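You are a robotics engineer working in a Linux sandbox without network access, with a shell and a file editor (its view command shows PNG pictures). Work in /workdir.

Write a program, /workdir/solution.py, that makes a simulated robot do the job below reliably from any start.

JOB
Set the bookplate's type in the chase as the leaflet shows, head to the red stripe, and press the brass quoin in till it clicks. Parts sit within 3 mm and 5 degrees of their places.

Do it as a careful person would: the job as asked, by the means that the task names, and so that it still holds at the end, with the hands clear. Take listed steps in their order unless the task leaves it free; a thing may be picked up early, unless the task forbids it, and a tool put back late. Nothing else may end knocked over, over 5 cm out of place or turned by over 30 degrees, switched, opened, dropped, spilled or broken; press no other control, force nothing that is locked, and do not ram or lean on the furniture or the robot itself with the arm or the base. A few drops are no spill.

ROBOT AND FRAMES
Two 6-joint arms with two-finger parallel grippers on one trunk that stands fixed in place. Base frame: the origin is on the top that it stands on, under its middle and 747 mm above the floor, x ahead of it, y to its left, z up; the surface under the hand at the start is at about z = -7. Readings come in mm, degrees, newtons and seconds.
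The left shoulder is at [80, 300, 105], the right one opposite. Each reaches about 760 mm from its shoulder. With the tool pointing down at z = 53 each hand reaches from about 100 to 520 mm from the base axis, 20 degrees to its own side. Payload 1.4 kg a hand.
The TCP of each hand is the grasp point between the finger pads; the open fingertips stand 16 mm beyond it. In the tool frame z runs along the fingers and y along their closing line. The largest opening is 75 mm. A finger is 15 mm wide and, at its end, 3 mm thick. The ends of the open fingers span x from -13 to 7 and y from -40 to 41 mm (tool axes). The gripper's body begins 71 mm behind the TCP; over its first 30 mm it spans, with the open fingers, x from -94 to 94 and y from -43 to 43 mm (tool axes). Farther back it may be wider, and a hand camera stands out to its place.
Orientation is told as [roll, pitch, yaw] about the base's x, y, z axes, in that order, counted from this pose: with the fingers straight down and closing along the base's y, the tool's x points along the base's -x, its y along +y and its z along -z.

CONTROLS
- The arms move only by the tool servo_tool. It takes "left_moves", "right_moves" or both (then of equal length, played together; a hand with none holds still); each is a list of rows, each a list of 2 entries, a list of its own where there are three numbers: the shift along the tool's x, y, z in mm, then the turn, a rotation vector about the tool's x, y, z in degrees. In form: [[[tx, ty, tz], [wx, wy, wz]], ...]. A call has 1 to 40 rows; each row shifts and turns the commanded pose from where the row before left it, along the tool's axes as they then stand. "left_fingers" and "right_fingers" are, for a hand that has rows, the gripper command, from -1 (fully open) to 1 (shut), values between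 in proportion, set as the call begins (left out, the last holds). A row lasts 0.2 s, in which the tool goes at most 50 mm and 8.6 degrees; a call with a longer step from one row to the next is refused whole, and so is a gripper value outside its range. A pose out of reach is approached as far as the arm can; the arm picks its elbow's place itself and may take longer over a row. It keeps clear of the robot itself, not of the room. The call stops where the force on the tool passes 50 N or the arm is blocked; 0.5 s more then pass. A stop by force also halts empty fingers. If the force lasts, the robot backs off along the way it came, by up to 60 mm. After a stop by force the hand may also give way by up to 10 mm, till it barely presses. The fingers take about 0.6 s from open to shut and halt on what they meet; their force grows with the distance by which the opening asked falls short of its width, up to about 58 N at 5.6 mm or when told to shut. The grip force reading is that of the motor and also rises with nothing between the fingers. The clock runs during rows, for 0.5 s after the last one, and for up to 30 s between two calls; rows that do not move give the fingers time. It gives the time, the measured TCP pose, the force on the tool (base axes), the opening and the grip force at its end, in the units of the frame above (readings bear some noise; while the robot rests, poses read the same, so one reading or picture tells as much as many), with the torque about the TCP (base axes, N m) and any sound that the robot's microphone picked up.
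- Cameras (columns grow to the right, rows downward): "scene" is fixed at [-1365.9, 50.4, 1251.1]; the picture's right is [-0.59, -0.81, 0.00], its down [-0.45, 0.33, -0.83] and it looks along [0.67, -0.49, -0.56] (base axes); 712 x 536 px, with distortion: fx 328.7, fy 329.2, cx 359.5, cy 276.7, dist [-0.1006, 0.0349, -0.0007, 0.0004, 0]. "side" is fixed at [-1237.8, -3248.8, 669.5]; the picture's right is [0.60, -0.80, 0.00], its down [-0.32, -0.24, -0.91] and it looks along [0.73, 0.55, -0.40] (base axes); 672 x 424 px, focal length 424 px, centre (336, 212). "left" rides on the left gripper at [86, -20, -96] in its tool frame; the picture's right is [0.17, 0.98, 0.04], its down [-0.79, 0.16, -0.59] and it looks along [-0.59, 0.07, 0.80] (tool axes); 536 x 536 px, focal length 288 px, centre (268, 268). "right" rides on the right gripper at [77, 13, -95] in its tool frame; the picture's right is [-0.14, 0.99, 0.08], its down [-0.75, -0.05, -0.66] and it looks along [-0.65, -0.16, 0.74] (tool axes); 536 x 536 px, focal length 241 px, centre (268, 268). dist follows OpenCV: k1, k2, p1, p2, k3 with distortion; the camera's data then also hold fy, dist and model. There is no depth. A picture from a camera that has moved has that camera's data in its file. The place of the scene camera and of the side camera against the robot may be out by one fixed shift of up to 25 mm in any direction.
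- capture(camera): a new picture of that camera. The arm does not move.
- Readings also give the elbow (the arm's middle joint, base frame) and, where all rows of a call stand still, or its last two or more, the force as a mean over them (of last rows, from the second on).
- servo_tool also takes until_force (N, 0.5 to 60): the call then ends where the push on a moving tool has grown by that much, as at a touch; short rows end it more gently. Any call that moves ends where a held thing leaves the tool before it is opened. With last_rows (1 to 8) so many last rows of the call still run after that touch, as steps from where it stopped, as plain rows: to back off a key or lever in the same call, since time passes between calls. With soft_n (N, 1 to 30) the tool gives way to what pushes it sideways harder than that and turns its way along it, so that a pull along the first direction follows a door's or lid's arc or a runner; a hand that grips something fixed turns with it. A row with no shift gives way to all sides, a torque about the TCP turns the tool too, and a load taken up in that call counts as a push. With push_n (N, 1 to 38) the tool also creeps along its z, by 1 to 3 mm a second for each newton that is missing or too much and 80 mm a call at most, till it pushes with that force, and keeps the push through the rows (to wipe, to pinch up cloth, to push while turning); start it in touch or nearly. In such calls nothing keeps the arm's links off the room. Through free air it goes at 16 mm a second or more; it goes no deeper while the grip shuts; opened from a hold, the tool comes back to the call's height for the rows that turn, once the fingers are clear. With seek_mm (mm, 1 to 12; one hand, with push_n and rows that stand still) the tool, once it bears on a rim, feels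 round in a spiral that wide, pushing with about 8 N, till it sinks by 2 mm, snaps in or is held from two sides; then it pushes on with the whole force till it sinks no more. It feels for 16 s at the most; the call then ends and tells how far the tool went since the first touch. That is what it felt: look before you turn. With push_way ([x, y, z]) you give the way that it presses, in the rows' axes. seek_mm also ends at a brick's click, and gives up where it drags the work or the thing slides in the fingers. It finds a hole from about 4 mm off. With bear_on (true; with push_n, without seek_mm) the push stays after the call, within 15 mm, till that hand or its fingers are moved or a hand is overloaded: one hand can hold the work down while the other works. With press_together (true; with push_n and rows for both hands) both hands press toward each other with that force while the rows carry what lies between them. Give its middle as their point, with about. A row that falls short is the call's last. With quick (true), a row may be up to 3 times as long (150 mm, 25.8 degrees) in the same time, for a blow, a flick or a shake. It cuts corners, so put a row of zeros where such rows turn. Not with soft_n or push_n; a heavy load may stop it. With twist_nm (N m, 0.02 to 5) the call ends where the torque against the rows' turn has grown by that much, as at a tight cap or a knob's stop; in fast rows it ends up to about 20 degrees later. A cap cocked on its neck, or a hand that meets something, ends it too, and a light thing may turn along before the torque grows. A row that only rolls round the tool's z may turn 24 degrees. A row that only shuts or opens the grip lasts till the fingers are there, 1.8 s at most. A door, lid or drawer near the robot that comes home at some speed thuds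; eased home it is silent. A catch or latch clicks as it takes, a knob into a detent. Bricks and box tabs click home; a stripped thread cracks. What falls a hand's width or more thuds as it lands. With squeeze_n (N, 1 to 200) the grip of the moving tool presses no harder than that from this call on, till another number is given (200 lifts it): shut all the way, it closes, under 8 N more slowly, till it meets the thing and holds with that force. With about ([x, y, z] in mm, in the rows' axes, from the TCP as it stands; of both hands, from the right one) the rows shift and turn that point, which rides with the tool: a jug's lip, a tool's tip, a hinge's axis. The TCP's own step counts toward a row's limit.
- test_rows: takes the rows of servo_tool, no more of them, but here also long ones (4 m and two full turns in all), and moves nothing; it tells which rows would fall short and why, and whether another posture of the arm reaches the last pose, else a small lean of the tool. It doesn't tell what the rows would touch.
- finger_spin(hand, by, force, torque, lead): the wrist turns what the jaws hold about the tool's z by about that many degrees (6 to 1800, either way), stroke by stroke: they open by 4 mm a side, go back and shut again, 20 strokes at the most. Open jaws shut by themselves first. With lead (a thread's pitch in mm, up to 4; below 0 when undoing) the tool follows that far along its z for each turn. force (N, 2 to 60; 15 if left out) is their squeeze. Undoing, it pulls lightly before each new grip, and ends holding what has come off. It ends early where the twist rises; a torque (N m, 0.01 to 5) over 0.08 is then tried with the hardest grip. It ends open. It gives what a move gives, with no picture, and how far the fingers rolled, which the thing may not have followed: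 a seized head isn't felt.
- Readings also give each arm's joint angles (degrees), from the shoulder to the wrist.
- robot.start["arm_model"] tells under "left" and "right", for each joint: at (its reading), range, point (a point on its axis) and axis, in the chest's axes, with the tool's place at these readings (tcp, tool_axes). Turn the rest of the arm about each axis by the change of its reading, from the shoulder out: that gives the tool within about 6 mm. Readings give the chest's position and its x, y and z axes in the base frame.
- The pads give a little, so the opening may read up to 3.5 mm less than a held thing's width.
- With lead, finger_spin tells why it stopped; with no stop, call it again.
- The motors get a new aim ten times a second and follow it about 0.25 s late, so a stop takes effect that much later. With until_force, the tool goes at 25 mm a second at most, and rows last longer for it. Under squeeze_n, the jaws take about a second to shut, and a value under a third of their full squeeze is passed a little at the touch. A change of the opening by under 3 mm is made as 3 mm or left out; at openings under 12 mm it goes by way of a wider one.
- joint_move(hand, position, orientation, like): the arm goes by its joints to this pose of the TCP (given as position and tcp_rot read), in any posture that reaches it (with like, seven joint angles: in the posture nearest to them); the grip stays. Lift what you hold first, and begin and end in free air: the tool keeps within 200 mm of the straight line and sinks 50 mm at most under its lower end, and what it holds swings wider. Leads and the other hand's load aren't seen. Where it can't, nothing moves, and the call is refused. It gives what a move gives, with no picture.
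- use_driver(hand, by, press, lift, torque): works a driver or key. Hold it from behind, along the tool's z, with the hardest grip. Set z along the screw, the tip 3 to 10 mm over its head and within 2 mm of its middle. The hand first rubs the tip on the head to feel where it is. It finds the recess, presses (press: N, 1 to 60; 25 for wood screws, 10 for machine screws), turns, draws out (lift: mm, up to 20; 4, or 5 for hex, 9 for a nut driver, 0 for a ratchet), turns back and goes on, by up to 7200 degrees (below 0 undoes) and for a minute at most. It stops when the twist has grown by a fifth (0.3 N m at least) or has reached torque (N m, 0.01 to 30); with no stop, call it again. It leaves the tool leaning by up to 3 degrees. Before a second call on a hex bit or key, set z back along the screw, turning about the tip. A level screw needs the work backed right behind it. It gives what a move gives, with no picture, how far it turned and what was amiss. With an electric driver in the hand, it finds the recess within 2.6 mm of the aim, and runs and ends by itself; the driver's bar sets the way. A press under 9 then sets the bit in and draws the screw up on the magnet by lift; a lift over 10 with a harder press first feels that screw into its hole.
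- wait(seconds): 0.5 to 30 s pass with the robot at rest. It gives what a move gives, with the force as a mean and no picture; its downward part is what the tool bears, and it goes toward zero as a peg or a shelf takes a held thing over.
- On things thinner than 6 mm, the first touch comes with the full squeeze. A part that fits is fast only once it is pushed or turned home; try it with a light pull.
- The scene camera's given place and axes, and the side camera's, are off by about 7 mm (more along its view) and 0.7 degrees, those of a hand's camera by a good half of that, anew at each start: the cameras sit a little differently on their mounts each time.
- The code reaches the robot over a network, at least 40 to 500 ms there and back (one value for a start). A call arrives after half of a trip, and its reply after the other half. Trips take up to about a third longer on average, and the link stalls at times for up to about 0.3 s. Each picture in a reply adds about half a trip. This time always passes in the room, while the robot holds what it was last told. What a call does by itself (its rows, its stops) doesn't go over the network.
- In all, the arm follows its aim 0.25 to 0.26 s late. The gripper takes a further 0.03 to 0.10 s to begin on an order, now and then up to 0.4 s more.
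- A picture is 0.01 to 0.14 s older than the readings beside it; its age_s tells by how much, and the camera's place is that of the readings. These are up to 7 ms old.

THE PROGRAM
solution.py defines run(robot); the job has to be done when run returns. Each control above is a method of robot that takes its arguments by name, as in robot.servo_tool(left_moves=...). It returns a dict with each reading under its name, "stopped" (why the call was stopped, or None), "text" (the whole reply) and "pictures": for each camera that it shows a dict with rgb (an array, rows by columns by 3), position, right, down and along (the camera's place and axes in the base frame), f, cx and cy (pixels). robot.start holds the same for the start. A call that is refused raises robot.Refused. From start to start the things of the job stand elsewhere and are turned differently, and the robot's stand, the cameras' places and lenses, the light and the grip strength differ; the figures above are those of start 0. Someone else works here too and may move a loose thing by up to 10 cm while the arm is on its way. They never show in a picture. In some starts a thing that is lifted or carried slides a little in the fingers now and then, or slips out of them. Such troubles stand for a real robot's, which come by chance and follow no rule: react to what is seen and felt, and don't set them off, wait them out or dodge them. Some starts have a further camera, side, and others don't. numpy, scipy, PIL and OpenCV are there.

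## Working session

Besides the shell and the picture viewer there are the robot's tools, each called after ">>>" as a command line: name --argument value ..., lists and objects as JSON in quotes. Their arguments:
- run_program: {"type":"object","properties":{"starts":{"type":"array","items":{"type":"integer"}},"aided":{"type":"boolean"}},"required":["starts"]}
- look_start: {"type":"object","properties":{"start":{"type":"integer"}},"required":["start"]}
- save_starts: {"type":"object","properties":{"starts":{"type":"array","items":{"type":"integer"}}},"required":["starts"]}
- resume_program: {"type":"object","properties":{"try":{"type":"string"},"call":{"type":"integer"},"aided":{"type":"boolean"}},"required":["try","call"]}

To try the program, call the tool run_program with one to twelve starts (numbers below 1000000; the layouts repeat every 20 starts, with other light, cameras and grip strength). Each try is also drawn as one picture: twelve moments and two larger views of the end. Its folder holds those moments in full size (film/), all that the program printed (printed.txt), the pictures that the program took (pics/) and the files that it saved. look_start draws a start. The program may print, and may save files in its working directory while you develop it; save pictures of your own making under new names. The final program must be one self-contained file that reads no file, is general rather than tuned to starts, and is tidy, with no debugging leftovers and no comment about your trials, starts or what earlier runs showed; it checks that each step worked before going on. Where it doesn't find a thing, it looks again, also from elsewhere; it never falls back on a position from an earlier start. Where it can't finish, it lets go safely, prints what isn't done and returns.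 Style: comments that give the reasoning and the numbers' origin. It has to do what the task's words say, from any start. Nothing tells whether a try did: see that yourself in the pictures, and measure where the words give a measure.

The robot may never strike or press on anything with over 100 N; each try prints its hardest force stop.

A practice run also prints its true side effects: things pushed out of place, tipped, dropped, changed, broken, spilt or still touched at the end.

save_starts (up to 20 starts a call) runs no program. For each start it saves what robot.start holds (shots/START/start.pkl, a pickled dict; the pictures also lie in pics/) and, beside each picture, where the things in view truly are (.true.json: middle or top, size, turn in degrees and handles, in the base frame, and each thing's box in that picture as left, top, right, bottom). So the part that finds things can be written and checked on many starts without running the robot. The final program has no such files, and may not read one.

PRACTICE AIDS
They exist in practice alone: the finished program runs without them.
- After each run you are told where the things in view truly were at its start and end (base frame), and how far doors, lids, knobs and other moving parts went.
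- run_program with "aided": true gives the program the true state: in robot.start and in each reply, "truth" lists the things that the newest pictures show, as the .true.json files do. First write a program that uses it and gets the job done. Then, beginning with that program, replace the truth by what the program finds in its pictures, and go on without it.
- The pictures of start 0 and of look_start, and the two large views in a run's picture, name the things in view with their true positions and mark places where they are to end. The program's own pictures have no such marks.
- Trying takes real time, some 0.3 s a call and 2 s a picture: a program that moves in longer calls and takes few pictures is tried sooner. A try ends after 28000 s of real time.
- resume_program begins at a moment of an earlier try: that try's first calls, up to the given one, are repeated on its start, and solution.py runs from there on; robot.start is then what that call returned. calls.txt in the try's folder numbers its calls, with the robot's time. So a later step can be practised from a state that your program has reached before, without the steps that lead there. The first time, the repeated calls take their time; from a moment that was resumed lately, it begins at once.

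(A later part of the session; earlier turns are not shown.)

```bash
cd /workdir; cat dev/src/90_job*
```

```text
# ======================================================================================
# Looking about, taking parts and putting them down
# ======================================================================================

# Postures of the left arm (mirrored for the right) from which its camera sees its half of the
# mat. The hand stays high and near its own foot, where nothing tall stands.
SURVEY = np.array([[10, -20, 100, 85, 15, 85], [20, -20, 100, 85, -15, 85], [-10, -30, 115, 85, -30, 105],
                   [-30, 5, 87, 85, 0, 10], [-35, -10, 92, 85, 0, -80], [-20, -30, 112, 85, 30, -110],
                   [0, -25, 112, 85, 0, 0], PARKED])


def hover_for(thing):
    """How far over its grip the hand is clear of a part; a strip on its end needs more than the others."""
    return max(HOVER, 0.75 * np.ptp(thing.corners[:, 2]))


class Hands:
    """Both arms, of which one works at a time while the other is parked."""

    def __init__(self, robot):
        self.arms = [Arm(robot, side) for side in SIDE]
        self.room = self.stock = None
        self.in_hand = self.width = self.taken_from = None  # of the held part
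        self.trying, self.shunned = None, []  # the tool pose now being worked at, and those that went wrong

    def tour(self):
        """Each arm's views from the survey postures."""
        surveys = []
        for arm in self.arms:
            surveys.append([])
            for posture in arm.mirrored(SURVEY):
                arm.travel([posture], FULL_OPENING)
                surveys[-1].append(arm.snap())
        return surveys

    def survey(self):
        """Calibrate both arms on the mat's ruling, and find everything."""
        for arm in self.arms:
            arm.travel([arm.mirrored(PARKED)], FULL_OPENING)
        surveys = [views + [arm.first_view] for arm, views in zip(self.arms, self.tour())]
        calibrate(self.arms, surveys)
        views = [view for views in surveys for view in views if view.on_grid]
        self.room = Room(views, self.arm.grid)
        self.stock = Stock(views, self.room.leaflet)
        for arm, views in zip(self.arms, surveys): [keep(self, view, arm) for view in views]  #D

    def look(self):
        view = self.arm.look()
        self.room.take_in(view)
        if self.stock.held:
            self.see_held(view)
        keep(self, view, self.arm)  #D
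        return view

    def see_held(self, view):
        """Follow the part in the fingers. Between them it can slide two ways and pivot."""
        held = self.stock.held
        pose, others = self.arm.pose @ self.in_hand, self.stock.screens(but=held)
        if not self.grips():
            raise Trouble(f"the {held.kind.name} has left the fingers")
        free = abs(self.in_hand[1, :3]) < 0.7
        stayed = fit_edges([view], held.shape, pose, [0.3] * 3 + [0.5] * 3 + [0], 2, others)
        guess = search_edges([view], held.shape, pose, np.r_[8 * free, 20 * ~free], others)
        slid = fit_edges([view], held.shape, guess, np.r_[0.3 + free, 0.5 + 2 * ~free, 0], 3, others)
        # One camera judges distance poorly, so a slip counts only if it also shows across the picture.
        points = held.shape.pieces[:, 0][view.shows(carry(pose, held.shape.pieces[:, 0]))]
        pixels = norm(view.project(carry(slid.pose, points)) - view.project(carry(pose, points)))
        if slid.score > stayed.score + 0.08 or stayed.score < 0.45: say('  slip', to_vector(inv(pose) @ slid.pose).round(1), stayed.score, slid.score, pixels.mean(), self.arm.opening)  #D
        if slid.score > stayed.score + 0.12 and pixels.sum() > 2.5 * len(pixels):
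            self.in_hand = inv(self.arm.pose) @ slid.pose
        held.pose = self.arm.pose @ self.in_hand

    def grips(self):
        return -4 < self.arm.opening - self.width < 5  # the pads give a little; a part held aslant seems wider

    def look_round(self, spot, sides=3):
        """Views of a spot from several sides, as far as the arms can get there."""
        tools = np.array([flat(*spot[:2], 15, yaw) @ TOOL_DOWN @ turn(1, tilt) @ shift(z=-far)
                          for yaw in range(0, 360, 20) for tilt in (-15, 0, 15, 30, 45) for far in (90, 130, 180)])
        views, planner = [], self.planner()
        prices = np.array([planner.price(arm, tools, FULL_OPENING) + tools[:, 2, 3] / 100 for arm in self.arms])
        eyes = np.array([(tools @ arm.mount)[:, :3, 3] for arm in self.arms])
        while len(views) < sides and prices.min() < 6:
            changed = prices + [[arm is not self.arm] for arm in self.arms]
            a, t = np.unravel_index(changed.argmin(), prices.shape)
            with contextlib.suppress(NoWay):
                self.go(self.arms[a], tools[t], FULL_OPENING)
                views.append(self.look())
            prices += 5 * np.exp(-(norm(eyes[..., :2] - eyes[a, t, :2]) / 100) ** 2)
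        return views

    def search(self):
        """Look for missing parts: over the whole bench from afar, then from near, place by place."""
        stock = self.stock
        self.park()
        views = []
        for arm, own in zip(self.arms, self.tour()):
            for view in own:
                arm.locate(view)
            views += own
        stock.update(views, np.r_[BENCH.mean(0), 0], norm(np.ptp(BENCH, axis=0)) / 2)
        for spot in [*stock.lumps, *level_grid(BENCH + [[110], [0]], 200, 0).reshape(-1, 3)]:
            if not stock.missing:
                return
            if views := self.look_round(spot, 2):
                stock.update(views, spot, 160)
        raise Trouble(f"the {stock.missing[0].name} cannot be found")

    # ---------------------------------------------------------------- moving

    def planner(self, but=None):
        self.room.settle(self.stock)
        return Planner(self.arms, self.room, self.stock, self.shunned, but)

    def travel(self, posture, opening=None):
        arm, held = self.arm, self.stock.held
        load = carry(self.in_hand, held.kind.body.pieces[::3, 0]) if held else np.zeros((0, 3))
        arm.travel(self.planner().route(arm, posture, arm.opening if opening is None else opening, load), opening)

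    def park(self):
        self.travel(self.arm.mirrored(PARKED))

    def go(self, arm, pose, opening=None, above=0.0):
        """Bring a hand to a pose, or to so far above it; the other arm makes way first."""
        if arm is not self.arm:
            self.park()
            self.arm = arm
        self.trying = pose
        self.travel(arm.model.posture(raised(pose, above)), opening)

    def steer(self, point, goal, **how):
        """Move a frame that rides with the tool to a goal. Up to a degree of lean is left as it is:
        so small a turn would be lost in the wrist's play, and the fingers would then miss."""
        lean = to_vector(self.arm.pose @ point @ inv(goal))[3:5]
        if norm(lean) < 1:
            goal = shift(*goal[:3, 3]) @ from_vector([0, 0, 0, *lean, 0]) @ shift(*-goal[:3, 3]) @ goal
        self.arm.move(goal @ inv(point), **how)

    def take(self, thing, hold, width):
        """From hovering over a part: look once more on the way down, grip it and lift it."""
        arm, stock = self.arm, self.stock
        self.steer(inv(hold), raised(thing.pose, 24))
        fit = fit_lying([self.look()], thing.shape, thing.pose, stock.screens(but=thing), reach=6)
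        if fit.score < 0.3:
            raise Trouble(f"the {thing.kind.name} is no longer under the hand")
        self.steer(inv(hold), fit.pose, step=6, exact=True)
        arm.fingers(0)
        self.width, self.taken_from = width, fit.pose
        if not self.grips():
            raise Trouble(f"the fingers did not close on the {thing.kind.name}")
        # The fingers have centred and squared the part; along them it lies where it did.
        self.look()
        slip = to_vector(inv(arm.pose) @ fit.pose @ hold)
        self.in_hand = from_vector(slip * [1, 0, 1, 0, 1, 0]) @ inv(hold)
        say('took', thing.kind.name, fit.score, slip.round(1), arm.opening - width)  #D
        stock.loose.remove(thing)
        stock.held = thing
        arm.move(raised(arm.pose, HOVER))
        axis = abs(self.in_hand[1, :3]).argmax()
        roll = np.degrees(np.arcsin(self.in_hand[2, axis] * np.sign(self.in_hand[1, axis])))
        if abs(roll) > 3:  # taken aslant, it may have righted itself between the fingers, or stuck
            view, spread = arm.look(), [0.5] * 3 + [1] * 3 + [0]
            self.in_hand = max(about_pad(turn(0, np.linspace(0, -roll, 4))) @ self.in_hand,
                               key=lambda way: fit_edges([view], thing.shape, arm.pose @ way, spread, 2).score)
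            say('  roll', roll, '->', np.degrees(np.arcsin(self.in_hand[2, axis] * np.sign(self.in_hand[1, axis]))))  #D

    def let_go(self, spare):
        """Open the fingers by so much beyond the part, and lift the hand off it."""
        hover, self.stock.held = hover_for(self.stock.held), None
        self.arm.fingers(self.width + spare)
        self.arm.move(raised(self.arm.pose, 16), step=4)
        self.arm.move(raised(self.arm.pose, hover - 20))

    def put_down(self, poses, extra=0.0):
        """Set the held part on the mat, at the cheapest of these poses (each at an `extra` price),
        and leaning a little if the hand finds that easier."""
        arm, thing, poses, leans = self.arm, self.stock.held, np.array(poses), np.array([0, -7, 7, -15, 15])
        tools = poses @ inv(self.in_hand) @ about_pad(turn(1, leans))[:, None]
        tools[..., 2, 3] = -(tools[..., 2, :3] @ carry(self.in_hand, thing.shape.pieces[:, 0]).T).min(-1)
        prices = self.planner().price(arm, raised(tools, 3), self.width + 10) + extra
        prices += abs(leans[:, None]) * lean_price(thing.kind, poses)
        best = cheapest(prices, f"put the {thing.kind.name} down")
        say('put', prices[best], best)  #D
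        pose, tool = poses[best[1]], tools[best]
        self.go(arm, tool, above=HOVER)
        if self.stock.strangers(self.look(), pose[:3, 3], thing.kind.size[0] / 2 + 25):
            raise Trouble(f"something lies where the {thing.kind.name} was to go")
        arm.move(raised(tool, 6))
        arm.move(raised(tool, -1), step=3, slack=12)
        thing.pose = pose
        self.stock.loose.append(thing)
        self.let_go(10)

    def put_aside(self):
        """Lay the held part on a free spot nearby, upright if the grip allows."""
        kind = self.stock.held.kind
        stops = self.planner().stops(kind, kind.stands())
        self.put_down(stops, norm(stops[:, :3, 3] - self.arm.pose[:3, 3]) / 300 - 2 * stops[:, 2, 2])

    def shove(self, thing, hold, stop):
        self.arm.move(thing.pose @ hold, step=6, exact=True)
        self.stock.loose.remove(thing)
        self.arm.move(stop @ hold, step=5)
        self.arm.move(raised(stop @ hold, HOVER))
        self.stock.update(self.look_round(stop[:3, 3], 2), stop[:3, 3], 120)

    def plan(self, things, goals, by_mat):
        """The next step for the first of these parts that has one."""
        for thing in things[:-1]:
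            with contextlib.suppress(NoWay):
                return self.planner(but=thing).next_step(thing, goals, by_mat)
        return self.planner(but=things[-1]).next_step(things[-1], goals, by_mat)

    def bring_on(self, things, goals, by_mat=False):
        """Take one of these parts a step toward the goal poses. True if it is now held as it has to be set."""
        step = self.plan(things, goals, by_mat)
        if step.price > 2:  # perhaps only because little has been seen of the room there
            self.look_round(step.thing.middle, 2)
            step = self.plan(things, goals, by_mat)
        thing, before = step.thing, step.thing.pose
        self.go(step.arm, before @ step.hold, step.opening, above=hover_for(thing))
        view = self.look()
        self.stock.see_loose(view, thing)
        if self.stock.strangers(view, thing.middle, 100) or max(apart(before, thing.pose)) > 6:
            return False  # things lie otherwise than the plan had them
        if not step.opening:
            self.shove(thing, step.hold, step.stop)
            return False
        self.take(thing, step.hold, step.width)
        if step.stop is not None:
            self.put_down([step.stop])
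        return step.stop is None

    def back_off(self):
        """After a trouble: get the hand into free air, and empty."""
        arm, stock = self.arm, self.stock
        if stock.held and not self.grips():
            stock.held = None
        low = HOVER + 12 - carry(arm.pose, PAD)[2]
        if low > 10 and not stock.held:
            arm.fingers(arm.opening + 6, slack=30)
        arm.lift(max(low, 12))
        if stock.held:
            self.put_aside()


# ======================================================================================
# Setting the forme
# ======================================================================================

DIPS = {"reglet": (4, 0), "bar": (4, 10), "quoin": (6, 0)}  # the tilt and roll with which the long parts enter


class Job(Hands):
    PATIENCE = 14  # troubles that are put up with

    def near_place(self, slot, x, y, z, tilt=0.0, roll=0.0):
        """A part's pose at an offset from its place. `tilt` lowers its left end, `roll` its foot side."""
        return self.stock.chase.pose @ shift(*slot.place + [x, y, z]) @ turn(1, -tilt) @ turn(0, roll)

    def guide(self, slot, *offset, step=3.0, slack=14.0, exact=False):
        """Bring the held part to an offset from its place."""
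        self.steer(self.in_hand, self.near_place(slot, *offset), step=step, slack=slack, exact=exact)

    def check(self, slot):
        """Look where the held part is, as an offset from its place."""
        self.stock.see_chase(self.look())
        say('  at', self.stock.offset(slot, self.stock.held.pose).round(1), 'lag', (self.arm.lag @ self.stock.chase.pose[:3, :3]).round(1))  #D
        return self.stock.offset(slot, self.stock.held.pose)

    def line_up(self, slot, x, y, z, tilt=0.0, roll=0.0, within=3.0):
        for _ in range(3):
            self.guide(slot, x, y, z, tilt, roll, step=6, exact=within < 2)
            if norm((self.check(slot)[:3] - [x, y, z]) * [1, 1, 0.5]) < within:
                return

    def set_block(self, slot, x, y, top, wall):
        """Down beside its neighbour and then against it. A line's last block has no room for that on
        the floor, so it meets its neighbour above the wall and slides down along it."""
        level = wall + 4 if slot.closes_line else 3
        self.line_up(slot, x, y, top)
        self.guide(slot, x, y, level, step=5)
        self.guide(slot, -3.5, y, level)
        self.guide(slot, -2.5, y, -3)

    def dip_in(self, slot, y, wall):
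        """A long part has a millimetre to spare at each end, less than the arm can be sure of. So it dips
        its left end in, feels the left wall with it, and comes down level along that."""
        tilt, roll = DIPS[slot.kind.name]
        level = wall + slot.kind.size[1] / 2 * np.sin(np.radians(roll))
        self.guide(slot, 3, y, level + 0.5, tilt, roll)
        self.guide(slot, -3.5, y, level + 0.5, tilt, roll)
        self.guide(slot, -3, y, level - 4, 0, roll)
        self.check(slot)  #D

    def set_strip(self, slot, ahead, y, top, wall):
        """Above the walls a strip first sweeps the line before it to the head. Then it backs off, since
        a finger needs 3 to 5 mm there. The bar has only 5.5 mm to the shoulders: it enters leaning
        back, which keeps the finger off the type, and then slides down along them."""
        self.line_up(slot, 0, y, top)
        self.guide(slot, 0, y, wall + 4, step=5)
        self.guide(slot, 0, 3, wall + 4, step=2)
        for other in ahead:
            other.thing.pose = self.stock.chase.pose @ shift(*other.place)
        tilt, roll = DIPS[slot.kind.name]
        y = -3.2 if roll else -7
        self.guide(slot, 0, y, wall + 4)
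        self.line_up(slot, 3, y, wall + 9, tilt, roll, within=1.8)
        self.dip_in(slot, y, wall)
        self.guide(slot, -2, -7.5, wall - 3, 0, roll)
        self.guide(slot, -1, -7.5, wall - 5)
        self.guide(slot, -1, -7, -3)

    def set_quoin(self, slot, top, wall):
        """Its tapered foot finds the way between bar and wall. It is then pressed harder and harder,
        by aiming deeper and deeper, till it is heard; the last depth makes about 40 N."""
        y = (self.stock.offset(self.stock.slots[-2])[1] - 1.5) / 2  # the middle of the pocket, which is 1.5 mm wider
        self.arm.heard = ""
        self.line_up(slot, 3, y, top, *DIPS["quoin"], within=1.2)
        self.dip_in(slot, y, wall)
        self.guide(slot, -1, y, 2)
        for depth in (5, 10, 15, 20, 24):
            z = self.check(slot)[2]
            if z > wall - 3 and depth > 10:
                break
            self.guide(slot, -0.5, y, z - depth, step=2, slack=32)
            say('  press', depth, self.arm.robot.last[self.arm.side + '_ft_force'], 'snap' in self.arm.heard)  #D
            if "snap" in self.arm.heard or "click" in self.arm.heard:
                return self.guide(slot, -0.5, y, -2)
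        raise Trouble("the quoin did not click")

    def set_in(self, slot):
        stock, kind = self.stock, slot.kind
        wall, top = stock.chase.rim - stock.chase.floor, stock.chase.type_top - stock.chase.floor + 5
        beside = [other for other in stock.filled if other.line == slot.line]
        ahead = [other for other in stock.filled if other.line == slot.line - 1]
        # It comes down 4 mm from its neighbour, and 8 mm from the line before, where a finger needs room.
        x = 4 + (stock.extent(beside)[1][0] - slot.place[0] + kind.size[0] / 2 if beside else -1)
        y = -8 + (stock.extent(ahead)[0][1] - slot.place[1] - kind.size[1] / 2 if ahead else 0)
        self.go(self.arm, stock.chase.pose @ shift(*slot.place + [x, y, 0]) @ inv(self.in_hand), above=top + 12)
        self.check(slot)
        if kind.ink:
            self.set_block(slot, x, y, top, wall)
        elif kind.name == "quoin":
            self.set_quoin(slot, top, wall)
        else:
            self.set_strip(slot, ahead, y + 3, top, wall)
        x, y, z, _, _, yaw = self.check(slot)
        if z > wall / 2:
            raise Trouble(f"the {kind.name} did not go down")
        slot.thing = stock.held
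        slot.thing.pose = stock.chase.pose @ flat(*slot.place + [x, y, 0], yaw)
        self.let_go(3.5 if kind.name == "bar" else 5.5)
        self.see_forme(slot)

    def see_forme(self, slot):
        """Look at the slot's line, and at the one before if that may have been pushed."""
        first = slot.line - (not slot.kind.ink)
        if astray := self.stock.see_set([self.look()], [other for other in self.stock.filled if other.line >= first]):
            raise Trouble(f"the {astray[0].kind.name} does not stand as it was set")

    def push_home(self, slot):
        """Push a strip toward the head with the shut fingers. They lean back so that their ends
        touch first, low down, where the push cannot tip it over."""
        stock = self.stock
        slot.pushes += 1
        x, y = stock.offset(slot)[:2]
        spot = slot.place + [x, -slot.kind.size[1] / 2 - 2.8, min(9, 0.6 * slot.kind.size[1])]
        turns, planner = pushing_turns([13, 7, 0]), self.planner()
        tools = stock.chase.pose @ shift(*spot + [0, y - 4, 0]) @ turns
        prices = np.array([planner.price(arm, tools, 0, in_chase=True) + 0.5 * (arm is not self.arm) for arm in self.arms])
        a, t = cheapest(prices - 15 * turns[:, 1, 2], f"push the {slot.kind.name} home")
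        say('push', slot.kind.name, self.arms[a].side, t, prices.min())  #D

        def tips_to(y, z, step=12.0):
            self.steer(shift(*PAD), stock.chase.pose @ shift(*spot + [0, y, z]) @ turns[t] @ shift(*PAD), step=step)

        self.go(self.arms[a], tools[t], 0, above=40)
        stock.see_chase(self.look())
        tips_to(y - 4, 22)
        stock.see_chase(self.look())
        tips_to(y - 4, 0, step=5)
        tips_to(3, 0, step=2)
        self.look(); say('  pushed', (self.arm.lag @ stock.chase.pose[:3, :3]).round(1), (inv(stock.chase.pose) @ self.arm.pose @ shift(*PAD))[:3, 3] - spot)  #D
        slot.thing.pose = stock.chase.pose @ shift(*slot.place + [x, 0, 0])
        tips_to(-4, 0, step=4)
        tips_to(-4, 42)
        self.arm.fingers(50)
        self.see_forme(slot)

    def advance(self):
        """Do the next thing that the state of the forme calls for. False once nothing is left."""
        stock = self.stock
        empty = [slot for slot in stock.slots if not slot.thing]
        if not empty:
            return False
        index = stock.slots.index(empty[0])
        slot, before = empty[0], stock.slots[index - 1]
        for later in stock.slots[index:]:
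            if later.thing:  # set after a part that has since gone astray, so it has to come out again
                stock.loose.append(later.thing)
                later.thing = None
        in_the_way = [thing for thing in stock.loose if stock.chase.covers(thing.middle)]
        goals = [self.near_place(slot, 0, 0, 0), self.near_place(slot, 3, -5, 20, *DIPS.get(slot.kind.name, ()))]
        if stock.missing:
            self.search()
        elif in_the_way:
            self.bring_on(sorted(in_the_way, key=lambda thing: -thing.middle[2]), goals, by_mat=True)
        elif before.kind.name in ("reglet", "bar") and stock.offset(before)[1] < -1.2 - 0.4 * before.pushes:
            self.push_home(before)  # a gap that outlasts the pushing is more likely an error of sight
        else:
            things = [thing for thing in stock.loose if thing.kind is slot.kind]
            if self.bring_on(sorted(things, key=lambda thing: -thing.score), goals):
                self.set_in(slot)
        return True

    def recover(self):
        spot = carry(self.arm.pose, PAD) * [1, 1, 0]
        self.shunned.append(self.trying)
        self.back_off()
        self.stock.update(self.look_round(spot), spot, 160)

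    def inspect(self):
        """Measure the locked forme from two sides, and tell what is not within 3 mm and 5 degrees of its place."""
        stock = self.stock
        astray = stock.see_set(self.look_round(stock.chase.pose[:3, 3], 2), stock.slots)
        for slot in stock.slots:
            offset = stock.offset(slot)
            if slot in astray or norm(offset[:3]) > 3 or norm(offset[3:]) > 5:
                print(f"Not done: the {slot.kind.name} in line {slot.line + 1} does not seem to be at its place.")

    def work(self):
        troubles, upset = 0, False
        for _ in range(150):
            try:
                if not self.stock:
                    self.survey()
                elif upset:
                    self.recover()
                elif not self.advance():
                    self.inspect()
                    return self.park()
                upset = False
            except Trouble as trouble:
                say('Trouble', trouble, [f.name for f in traceback.extract_tb(trouble.__traceback__)][1:])  #D
                troubles, upset = troubles + 1, True
                if troubles > 5: raise  #D
                if troubles > self.PATIENCE:
                    raise
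        raise Trouble("the work goes round in circles")

    def give_up(self, trouble):
        """Empty the hand and draw it back, as far as that can still be done, and tell what is left."""
        left = [slot.kind.name for slot in self.stock.slots if not slot.thing] if self.stock else sum(FORME, [])
        print(f"Not done, because {trouble}. Still to be set: {', '.join(left) or 'nothing'}.")
        if self.stock:
            for action in (self.back_off, lambda: self.stock.held and self.put_down([self.taken_from]), self.park):
                with contextlib.suppress(Trouble):
                    action()


def run(robot):
    robot = Spy(robot)  #D
    job = Job(robot)
    try:
        job.work()
    except Trouble as trouble:
        job.give_up(trouble)
```

```bash
cd /workdir; cat dev/src/75_stock*; cat dev/src/70_find*
```

```text
# ======================================================================================
# Keeping track of what is where
# ======================================================================================

def nearest_way(pose, other):
    """The pose or its half turn, whichever is nearer to the other."""
    return min(pose, pose @ turn(2, 180), key=lambda way: apart(way, other)[1])


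class Slot:
    """A place in the forme (its middle on the floor, in the chase's axes) and the part that is set there."""

    def __init__(self, kind, line, place, closes_line):
        self.kind, self.line, self.place, self.closes_line = kind, line, np.array(place), closes_line
        self.thing, self.pushes = None, 0


class Stock:
    """The chase and the parts as last seen: loose, held, or set in their slots."""

    def __init__(self, views, leaflet):
        self.chase, self.leaflet = find_chase(views), leaflet
        self.kinds = make_kinds(self.chase.scale)
        # The spare letters vary in size by themselves.
        self.letters = [self.kinds[name] for name in BLOCKS]
        self.letters += [make_block(name, size * self.chase.scale) for name in "FP" for size in (0.9, 1.1)]
        self.slots, self.loose, self.held = [], [], None
        self.lumps = []  # where something wooden lies that could not be read
        self.spares = []  # those of them that were there at first, when no part was missing
        y = self.chase.head
        for line, names in enumerate(FORME):
            sizes = np.array([self.kinds[name].size for name in names])
            xs = np.cumsum(sizes[:, 0]) - sizes[:, 0] / 2 - sizes[:, 0].sum() / 2
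            self.slots += [Slot(self.kinds[name], line, [x, y - sizes[0, 1] / 2, self.chase.floor], x == xs[-1])
                           for name, x in zip(names, xs)]
            y -= sizes[0, 1]
        self.add_new(views, BENCH)
        self.spares = [] if self.missing else list(self.lumps)

    @property
    def filled(self):
        return [slot for slot in self.slots if slot.thing]

    @property
    def lying(self):
        return self.loose + [slot.thing for slot in self.filled]

    @property
    def missing(self):
        """The kinds of which fewer are known than the forme needs."""
        known = collections.Counter(thing.kind for thing in self.lying + [self.held] if thing)
        return list(collections.Counter(slot.kind for slot in self.slots) - known)

    def screens(self, but=None):
        """What may hide something else from a camera."""
        return [(thing.shape, thing.pose) for thing in self.lying + [self.chase, self.held] if thing not in (but, None)]

    def is_new(self, point, margin=4.0):
        """True if nothing known takes up this point."""
        local, boxes = carry(inv(self.chase.pose), point), self.chase.shape.boxes
        in_chase = ((local > boxes[:, 0]) & (local < boxes[:, 1])).all(1).any()
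        return not (in_chase or self.leaflet.hides(point)) and all(thing.distance_to(point) > margin for thing in self.lying)

    def offset(self, slot, pose=None):
        """Shift and turn of a pose (or of the slot's part) from the slot's place, in the chase's axes."""
        local = shift(*-slot.place) @ inv(self.chase.pose) @ (slot.thing.pose if pose is None else pose)
        return to_vector(nearest_way(local, np.eye(4)) if slot.kind.either_way else local)

    def extent(self, slots):
        """The corners of the set parts' common bounds, in the chase's axes."""
        points = carry(inv(self.chase.pose), np.concatenate([slot.thing.corners for slot in slots]))
        return points.min(0), points.max(0)

    # ---------------------------------------------------------------- close to where it was

    def see_loose(self, view, thing):
        kind, others = thing.kind, self.screens(but=thing)
        if kind.ink and thing.pose[2, 2] > 0.999:
            found = read_block(view, self.letters, thing.middle, 15, thing.pose[2, 3], others)
        else:
            found = best_way([view], kind, refit_lying([view], kind.body, thing.pose, 10, 8, others).pose, others)
        say('see', kind.name, view.on_grid, to_vector(inv(thing.pose) @ found.pose).round(1), found.score)  #D
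        if found.score < 0.48 or found.kind is not kind:
            self.loose.remove(thing)
            raise Trouble(f"the {kind.name} is not where it was")
        thing.pose = nearest_way(found.pose, thing.pose) if kind.either_way else found.pose
        self.lumps = [spot for spot in self.lumps if self.is_new(spot, 12)]

    def strangers(self, view, spot, radius):
        """Note wooden things near a spot that were not known. True if there are any."""
        spots = [other for other in patches([view], around(spot, radius + 40), warmth, self.screens())
                 if norm((other - spot)[:2]) < radius and self.is_new(other, 12)
                 and all(norm(other - lump) > 25 for lump in self.lumps)]
        if spots: say('strangers', spots)  #D
        self.lumps += spots
        return bool(spots)

    def move_chase(self, pose):
        for slot in self.filled:
            slot.thing.pose = pose @ inv(self.chase.pose) @ slot.thing.pose
        self.chase.pose = pose

    def see_chase(self, view):
        chase, others = self.chase, self.screens(but=self.chase)
        guess = flat(*chase.pose[:2, 3], 0, yaw_of(chase.pose))
        guess = search_edges([view], chase.shape, guess, np.array([10, 10, 0, 0, 0, 4]), others)
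        fit = fit_edges([view], chase.shape, guess, [3, 3, 1, 0.4, 0.4, 2, 0], others=others)
        if apart(chase.pose, fit.pose)[0] > 1.2 or fit.score < 0.5 or not view.on_grid: say('  chase', view.on_grid, to_vector(inv(chase.pose) @ fit.pose).round(1), fit.score)  #D
        if fit.score < 0.35:
            raise Trouble("the chase is not where it was")
        self.move_chase(fit.pose)

    def see_set(self, views, slots):
        """Fit the chase and these slots' parts anew, view by view, since the views' own places differ by a
        millimetre or so. Gives the slots whose parts some view misses and none bears out."""
        best = {}
        for view in views:
            self.see_chase(view)
            for slot in slots[::-1]:
                thing = slot.thing
                fit = refit_lying([view], thing.shape, thing.pose, [3, 9, 0], 4, self.screens(but=thing))
                if fit.count > 0.15 * len(thing.shape.pieces) and fit.score > best.get(slot, -1):
                    best[slot] = fit.score
                    if fit.score > 0.3:
                        thing.pose = fit.pose
        say('  forme', ' '.join('%s %.1f %.1f %.0f (%.1f)' % (s.kind.name, *self.offset(s)[[0, 1, 5]], best.get(s, 0)) for s in slots if s.thing))  #D
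        return [slot for slot, score in best.items() if score <= 0.3]

    # ---------------------------------------------------------------- anywhere in an area

    def is_gone(self, views, thing, shape):
        fit = fit_lying(views, shape, thing.pose, self.screens(but=thing), reach=3)
        return fit.count > 0.3 * len(shape.pieces) and fit.score < 0.35

    def update(self, views, spot, radius):
        """Bring everything round a spot up to date."""
        chase, area = self.chase, np.clip(around(spot, radius), *BENCH)
        if chase.covers(spot, radius) and self.is_gone(views, chase, chase.shape):
            self.move_chase(find_chase(views, around(chase.pose[:, 3], 260), [chase.scale]).pose)
        gone = [thing for thing in self.loose if norm(thing.middle - spot) < radius
                and self.is_gone(best_views(views, thing.corners, 3), thing, thing.kind.body)]
        say('gone', [thing.kind.name for thing in gone])  #D
        self.loose = [thing for thing in self.loose if thing not in gone]
        at_chase = best_views(views, carry(chase.pose, chase.shape.pieces[:, 0]), 3) if chase.covers(spot, 100) else []
        for slot in self.see_set(at_chase[::-1], self.filled):
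            slot.thing = None
        self.add_new(views, area, at_chase)
        for slot, thing in itertools.product(self.slots, self.loose):
            # So near its place, a part will be squared up by those that are set after it.
            if not slot.thing and thing.kind is slot.kind and (abs(self.offset(slot, thing.pose)) < [5, 16, 3, 5, 5, 10]).all():
                self.loose.remove(thing)
                slot.thing = thing

    def add_new(self, views, area, at_chase=()):
        """Read the upright blocks that are not known yet, then look for whatever is still missing:
        on the mat, and in the views `at_chase` also in, on and against the chase."""
        spots = patches(views, area, warmth, self.screens())
        self.read(views, spots)
        if any(kind.ink for kind in self.missing):
            self.read(views, patches(views, area, contrast, self.screens()))
        for kind in sorted(self.missing, key=lambda kind: bool(kind.ink)):
            areas = [around(spot, 50) for spot in spots if self.is_new(spot, 12)] if kind.ink else [area]
            self.seek(views, kind, areas, at_chase)
        self.lumps = [spot for spot in self.lumps if (np.clip(spot[:2], *area) != spot[:2]).any()]
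        self.lumps += [spot for spot in spots if self.is_new(spot, 12)]
        say('stock', self.chase.scale, ' '.join('%s:%.2f%s' % (b.kind.name, b.score, '' if b.pose[2, 2] > .99 else b.pose[2, :3].round(1)) for b in self.loose if b.score < .8 or b.pose[2, 2] < .99), 'missing', [k.name for k in self.missing], 'lumps', len(self.lumps))  #D

    def read(self, views, spots):
        reads = [read_block(view, self.letters, spot, 20) for spot in spots if self.is_new(spot)
                 for view in best_views(views, spot + corners(*centred(36, 36, 8)), 2)]
        for block in sorted(reads, key=lambda block: -block.score):
            if block.score > 0.72 and self.is_new(block.middle, 6) and not self.chase.covers(block.middle):
                self.loose.append(block)

    def seek(self, views, kind, areas, at_chase):
        """Look for a part that lies any way up."""
        chase, known = self.chase, (self.screens(), self.is_new)
        found = [thing for area in areas for thing in find_level(views, kind, area, 0.0, *known)
                 if not kind.ink or all(norm(thing.middle - spot) > 18 for spot in self.spares)]
        for floor in (chase.floor, chase.rim, chase.type_top) if at_chase else ():
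            found += find_level(at_chase, kind, around(chase.pose[:, 3], 170), floor, *known)
            for thing in find_leaning(at_chase, kind, around(chase.pose[:, 3], 199), floor, *known):
                found.append(Thing(kind, thing.pose, thing.score - 0.1))  # so free a fit scores that much more by chance
        for thing in found:
            # Wood and brass are mostly warmer than what is round them; the bar is as grey as the mat.
            inner, outer = (hue_at(views, thing.middle + share * (thing.corners - thing.middle)) for share in (0.3, [2, 2, 0]))
            thing.score += np.clip(0.3 * (inner - outer).sum() - 0.04, -0.05, 0.05) * (-1 if kind.name == "bar" else 1)
        self.loose += sorted((thing for thing in found if thing.score > 0.5), key=lambda thing: thing.score)[-1:]


# ======================================================================================
# Finding things in pictures
# ======================================================================================

BENCH = np.array([[-60.0, -580.0], [720.0, 660.0]])  # the corners of what the arms can reach


def around(point, radius):
    return np.asarray(point)[:2] + [[-radius], [radius]]


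def level_grid(area, step, height):
    x, y = np.mgrid[area[0, 0]:area[1, 0]:step, area[0, 1]:area[1, 1]:step]
    return np.dstack([x, y, 0 * x + height])


def best_views(views, points, count):
    """The views that show the points best: most of them, large, and from above."""
    def worth(view):
        return view.shows(points).mean() ** 4 * view.eye[2] / norm(view.eye - points.mean(0)) ** 3

    return sorted((view for view in views if view.shows(points).mean() > 0.3), key=worth)[:-count - 1:-1]


def fit_lying(views, shape, guess, others=(), reach=4.0):
    """Fit something that lies on a level surface: it can only slide and turn about the upright."""
    upright = abs(guess[2, :3]) > 0.7
    return fit_edges(views, shape, guess, np.r_[3.0 * ~upright, 4.0 * upright, 0], reach, others)


def refit_lying(views, shape, guess, mm, degrees, others=()):
    """As fit_lying, from a guess that may be out by so much."""
    upright = abs(guess[2, :3]) > 0.7
    guess = search_edges(views, shape, guess, np.r_[mm * ~upright, degrees * upright], others)
    return fit_lying(views, shape, guess, others, reach=3)


def outline_candidates(views, shape, rest, area, floor, count, allowed=lambda point: True):
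    """Poses at which the top edges of a shape, lying as `rest`, match the views' edges best.
    All views are laid onto the level of that top, where only edges of that height agree."""
    middles, halves = carry(rest, shape.pieces[:, 0]), shape.pieces[:, 1] @ rest[:3, :3].T
    top = middles[:, 2] > middles[:, 2].max() - 1.1
    middles, halves, height = middles[top, :2] @ [1, 1j], halves[top, :2] @ [1, 1j], middles[top, 2].mean()
    step = 2.0 if np.ptp(area, axis=0).max() > 400 else 1.0
    points = level_grid(area, step, floor + height)
    edges, weights = np.zeros(points.shape[:2]), 1e-6
    for view in views if step > 1 else best_views(views, points[::8, ::8].reshape(-1, 3), 5):
        weight = cv2.erode(view.shows(points).astype(np.float32), np.ones((5, 5))) * sharpness(view, points)
        field = edge_field(sample(view.rgb, view.project(points)), 0.7, 0.06)
        edges, weights = edges + weight * (field @ np.complex64([1, -1j])), weights + weight
    size = [fft.next_fast_len(n) for n in points.shape[:2]]
    spectrum = fft.fft2(ndimage.gaussian_filter(np.complex64(edges / weights), 0.6), size)
    dots = (middles[:, None] + halves[:, None] * [-0.67, 0, 0.67]).ravel() / step
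    twice = np.repeat(halves**2 / abs(halves), 3)
    best, best_yaw = np.zeros(size), np.zeros(size)
    for yaw in np.arange(0, 360, 3 if abs(middles).max() > 40 else 6):
        spin, pattern = np.exp(1j * np.radians(yaw)), np.zeros(size, np.complex64)
        at = np.round(dots * spin)
        np.add.at(pattern, (at.real.astype(int), at.imag.astype(int)), twice * spin**2)
        match = fft.ifft2(spectrum * fft.fft2(pattern).conj()).real
        best_yaw[match > best] = yaw
        best = np.maximum(best, match)
    peaks = np.argwhere((best == ndimage.maximum_filter(best, int(16 / step))) & (best > 0))
    spots = area[0] + step * peaks[np.argsort(-best[tuple(peaks.T)])]
    spots = itertools.islice((spot for spot in spots if allowed(np.r_[spot, floor + 8])), count)
    return [flat(*spot, floor, best_yaw[tuple(np.int32((spot - area[0]) / step + 0.5))]) @ rest for spot in spots]


def hue_at(views, points):
    """The hue of these points against the mat's, as the best views of them have it."""
    found = [hue(sample(view.rgb, view.project(points)[None]))[0][view.shows(points)] - view.tint
             for view in best_views(views, points, 3)]
    return np.concatenate(found).mean(0) if found else np.zeros(2)


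def find_chase(views, area=BENCH, scales=(0.94, 1.0, 1.06)):
    found = []
    for scale in scales:
        model = Chase(scale=scale)
        guesses = outline_candidates(views, model.shape, np.eye(4), area, 0.0, 2)
        for guess in guesses + [guess @ turn(2, 180) for guess in guesses]:
            shown = best_views(views, carry(guess, model.shape.pieces[:, 0]), 6)
            fit = fit_edges(shown, model.shape, guess, [3, 3, 0, 0, 0, 3, 0.03], reach=6)
            chase = Chase(fit.pose, scale * fit.size)
            if hue_at(views, carry(chase.pose, (chase.stripe + chase.stripe.mean(0)) / 2))[0] > 0.2:
                found.append((fit.score, chase))
    score, chase = max(found, key=lambda pair: pair[0], default=(0, None))
    if score < 0.45:
        raise Trouble("the chase was not found")
    return chase


def face_match(view, kind, pose, others=()):
    """How like its letter a block's face looks (a correlation; 0 if it is hidden or turned away)."""
    points, expected = kind.face(round(np.clip(0.9 * norm(view.eye - pose[:3, 3]) / view.focal, 0.5, 1.5), 1))
    # Only an upright block's face is sure to be lighter than what is round it.
    seen = (abs(points[..., :2]) < kind.size[:2] / 2 - 1).all(2) | (pose[2, 2] > 0.9)
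    points = carry(pose, points)
    seen &= view.shows(points)
    for shape, place in others:
        seen &= ~hidden_by(shape.boxes, place, points.reshape(-1, 3), view.eye).reshape(seen.shape)
    if seen.mean() < 0.4 or (view.eye - points[0, 0]) @ pose[:3, 2] < 0.2 * norm(view.eye - points[0, 0]):
        return 0.0
    found, expected = sample(view.yellow, view.project(points))[seen], expected[seen]
    faint = 0.05 * found.mean() + 1  # a pattern as faint as the mat's ruling does not count
    return float(np.cov(found, expected)[0, 1] / (np.hypot(found.std(), faint) * expected.std() + 1e-6))


def read_block(view, kinds, spot, radius, floor=0.0, others=()):
    """The upright block near a spot, as the kind and pose that match best."""
    step = round(np.clip(norm(view.eye - spot) / view.focal, 0.8, 1.3), 1)
    half = int((radius + 22) / step)
    x, y = np.meshgrid(*[(np.arange(-half, half) + 0.5) * step] * 2)
    patch = np.dstack([x, y, 0 * x + kinds[0].size[2] - 1])
    image = cv2.GaussianBlur(view.yellow, (0, 0), 0.5)
    guesses = []
    for yaw in range(0, 360, 8):
        frame = flat(*spot[:2], floor, yaw)
        picture = sample(image, view.project(carry(frame, patch)))
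        for kind in kinds:
            match = cv2.matchTemplate(picture, kind.face(step)[1], cv2.TM_CCOEFF_NORMED)
            offsets = (np.dstack(np.indices(match.shape)[::-1]) - np.array(match.shape[::-1]) // 2) * step
            peak = np.unravel_index(np.where(norm(offsets) <= radius, match, -1).argmax(), match.shape)
            guesses.append(Thing(kind, frame @ shift(*offsets[peak]), match[peak]))
    tried = []
    for guess in sorted(guesses, key=lambda thing: -thing.score):
        if len(tried) < 5 and not any(t.kind is guess.kind and apart(t.pose, guess.pose)[1] < 20 for t in tried):
            pose = fit_lying([view], guess.shape, guess.pose, others, reach=3).pose
            tried.append(Thing(guess.kind, pose, face_match(view, guess.kind, pose, others)))
    return max(tried, key=lambda thing: thing.score)


def contrast(view):
    """How much the brightness changes round each pixel: a letter stands out even on the wooden bench."""
    return cv2.morphologyEx(np.log(np.float32(view.rgb[..., 1]) + 20), cv2.MORPH_GRADIENT, np.ones((5, 5)))


def patches(views, area, feature, known):
    """The middles of the patches of about a block's size in which a feature stands out, the clearest
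    first. The `known` things (shape, pose) are blotted out."""
    def blotted(view):
        image = feature(view)
        for shape, pose in known:
            points = carry(pose, shape.pieces[:, 0])
            if view.shows(points).any():
                hull = cv2.convexHull(np.int32(view.project(points)))
                cv2.polylines(cv2.fillConvexPoly(image, hull, 0), [hull], True, 0, 7)
        return image

    points = level_grid(area, 3.0, 15.0)
    level = np.float32(from_above(views, points, blotted) + 0 * points[..., 0])
    # Whatever goes on for 90 mm in some direction is the ground, not a block.
    rods = [cv2.line(np.zeros((31, 31), np.uint8), *np.int32(15.5 + np.outer([15, -15], way[:2, 0])), 1)
            for way in turn(2, np.arange(0, 180, 10))]
    level -= np.max([cv2.morphologyEx(level, cv2.MORPH_OPEN, rod) for rod in rods], axis=0)
    level = cv2.GaussianBlur(level, (0, 0), 3.5)
    peaks = (level == ndimage.maximum_filter(level, 7)) & (level > 0.06)
    return points[peaks][np.argsort(-level[peaks])]


def best_way(views, kind, guess, others):
    """A lying part, fitted by its body's edges from a guess and from that guess's half turns.
    Where a block's face is in view, its letter has to bear the pose out."""
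    found = []
    for pose in kind.half_turns(guess):
        fit = fit_lying(views, kind.body, pose, others)
        faces = [match - 0.4 for view in views if kind.ink and (match := face_match(view, kind, fit.pose, others))]
        score = fit.score * fit.count / (fit.count + 15) + 0.3 * np.mean(faces or 0)
        found.append(Thing(kind, fit.pose, score + 0.02 * (pose is guess)))
        if fit.score < 0.3 and kind.ink:
            break
    return max(found, key=lambda thing: thing.score)


def find_level(views, kind, area, floor, others, allowed):
    """Likely poses of a part that lies flat on a level, any way up."""
    count = int(np.clip(np.ptp(area, axis=0).max() / 40, 2, 25))
    return [best_way(best_views(views, carry(guess, corners(*kind.bounds)), 4), kind, guess, others)
            for rest in kind.rests() for guess in outline_candidates(views, kind.body, rest, area, floor, count, allowed)]


def find_leaning(views, kind, area, floor, others, allowed):
    """Likely poses of a part that leans on something. To any one view it still looks much as if it lay flat,
    so such outlines are tilted and slid along the line of sight at random, ever less, till all views agree."""
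    random, middle, found = np.random.default_rng(0), kind.bounds.mean(0), []
    tilts = np.minimum(0.35, 16 / np.sqrt((kind.size**2).sum() - kind.size**2))  # radians: 8 mm at a corner
    rounds = [(share, [cv2.GaussianBlur(view.edges, (0, 0), 2.8 * share) for view in views]) for share in (1, 0.6, 0.35, 0.2)]
    for view, rest in itertools.product(views, kind.rests()):
        for guess in outline_candidates([view], kind.body, rest, area, floor, 5, allowed):
            poses = guess[None]
            for share, fields in rounds:
                poses = random.choice(poses, 400) @ shift(*middle)
                slide, sideways, turns = share * random.normal(size=(3, len(poses), 3))
                poses[:, :3, 3] += 14 * slide[:, :1] * (view.eye - poses[:, :3, 3]) / view.eye[2] + 2 * sideways
                poses[:, :3, :3] = poses[:, :3, :3] @ Rotation.from_rotvec(tilts * turns).as_matrix()
                poses = poses @ shift(*-middle)
                match = edge_match(views, fields, kind.body.pieces[::2], poses)
                poses = poses[np.argsort(-match)[:8]]
            if allowed(carry(poses[0], middle)) and carry(poses[0], corners(*kind.bounds))[:, 2].min() > -5:
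                found.append(Thing(kind, poses[0], match.max()))
    fits = [fit_edges(views, kind.body, thing.pose, [2] * 3 + [4] * 3 + [0], 3, others)
            for thing in sorted(found, key=lambda thing: thing.score)[-10:]]
    return [best_way(views, kind, fit.pose, others) for fit in fits]
```

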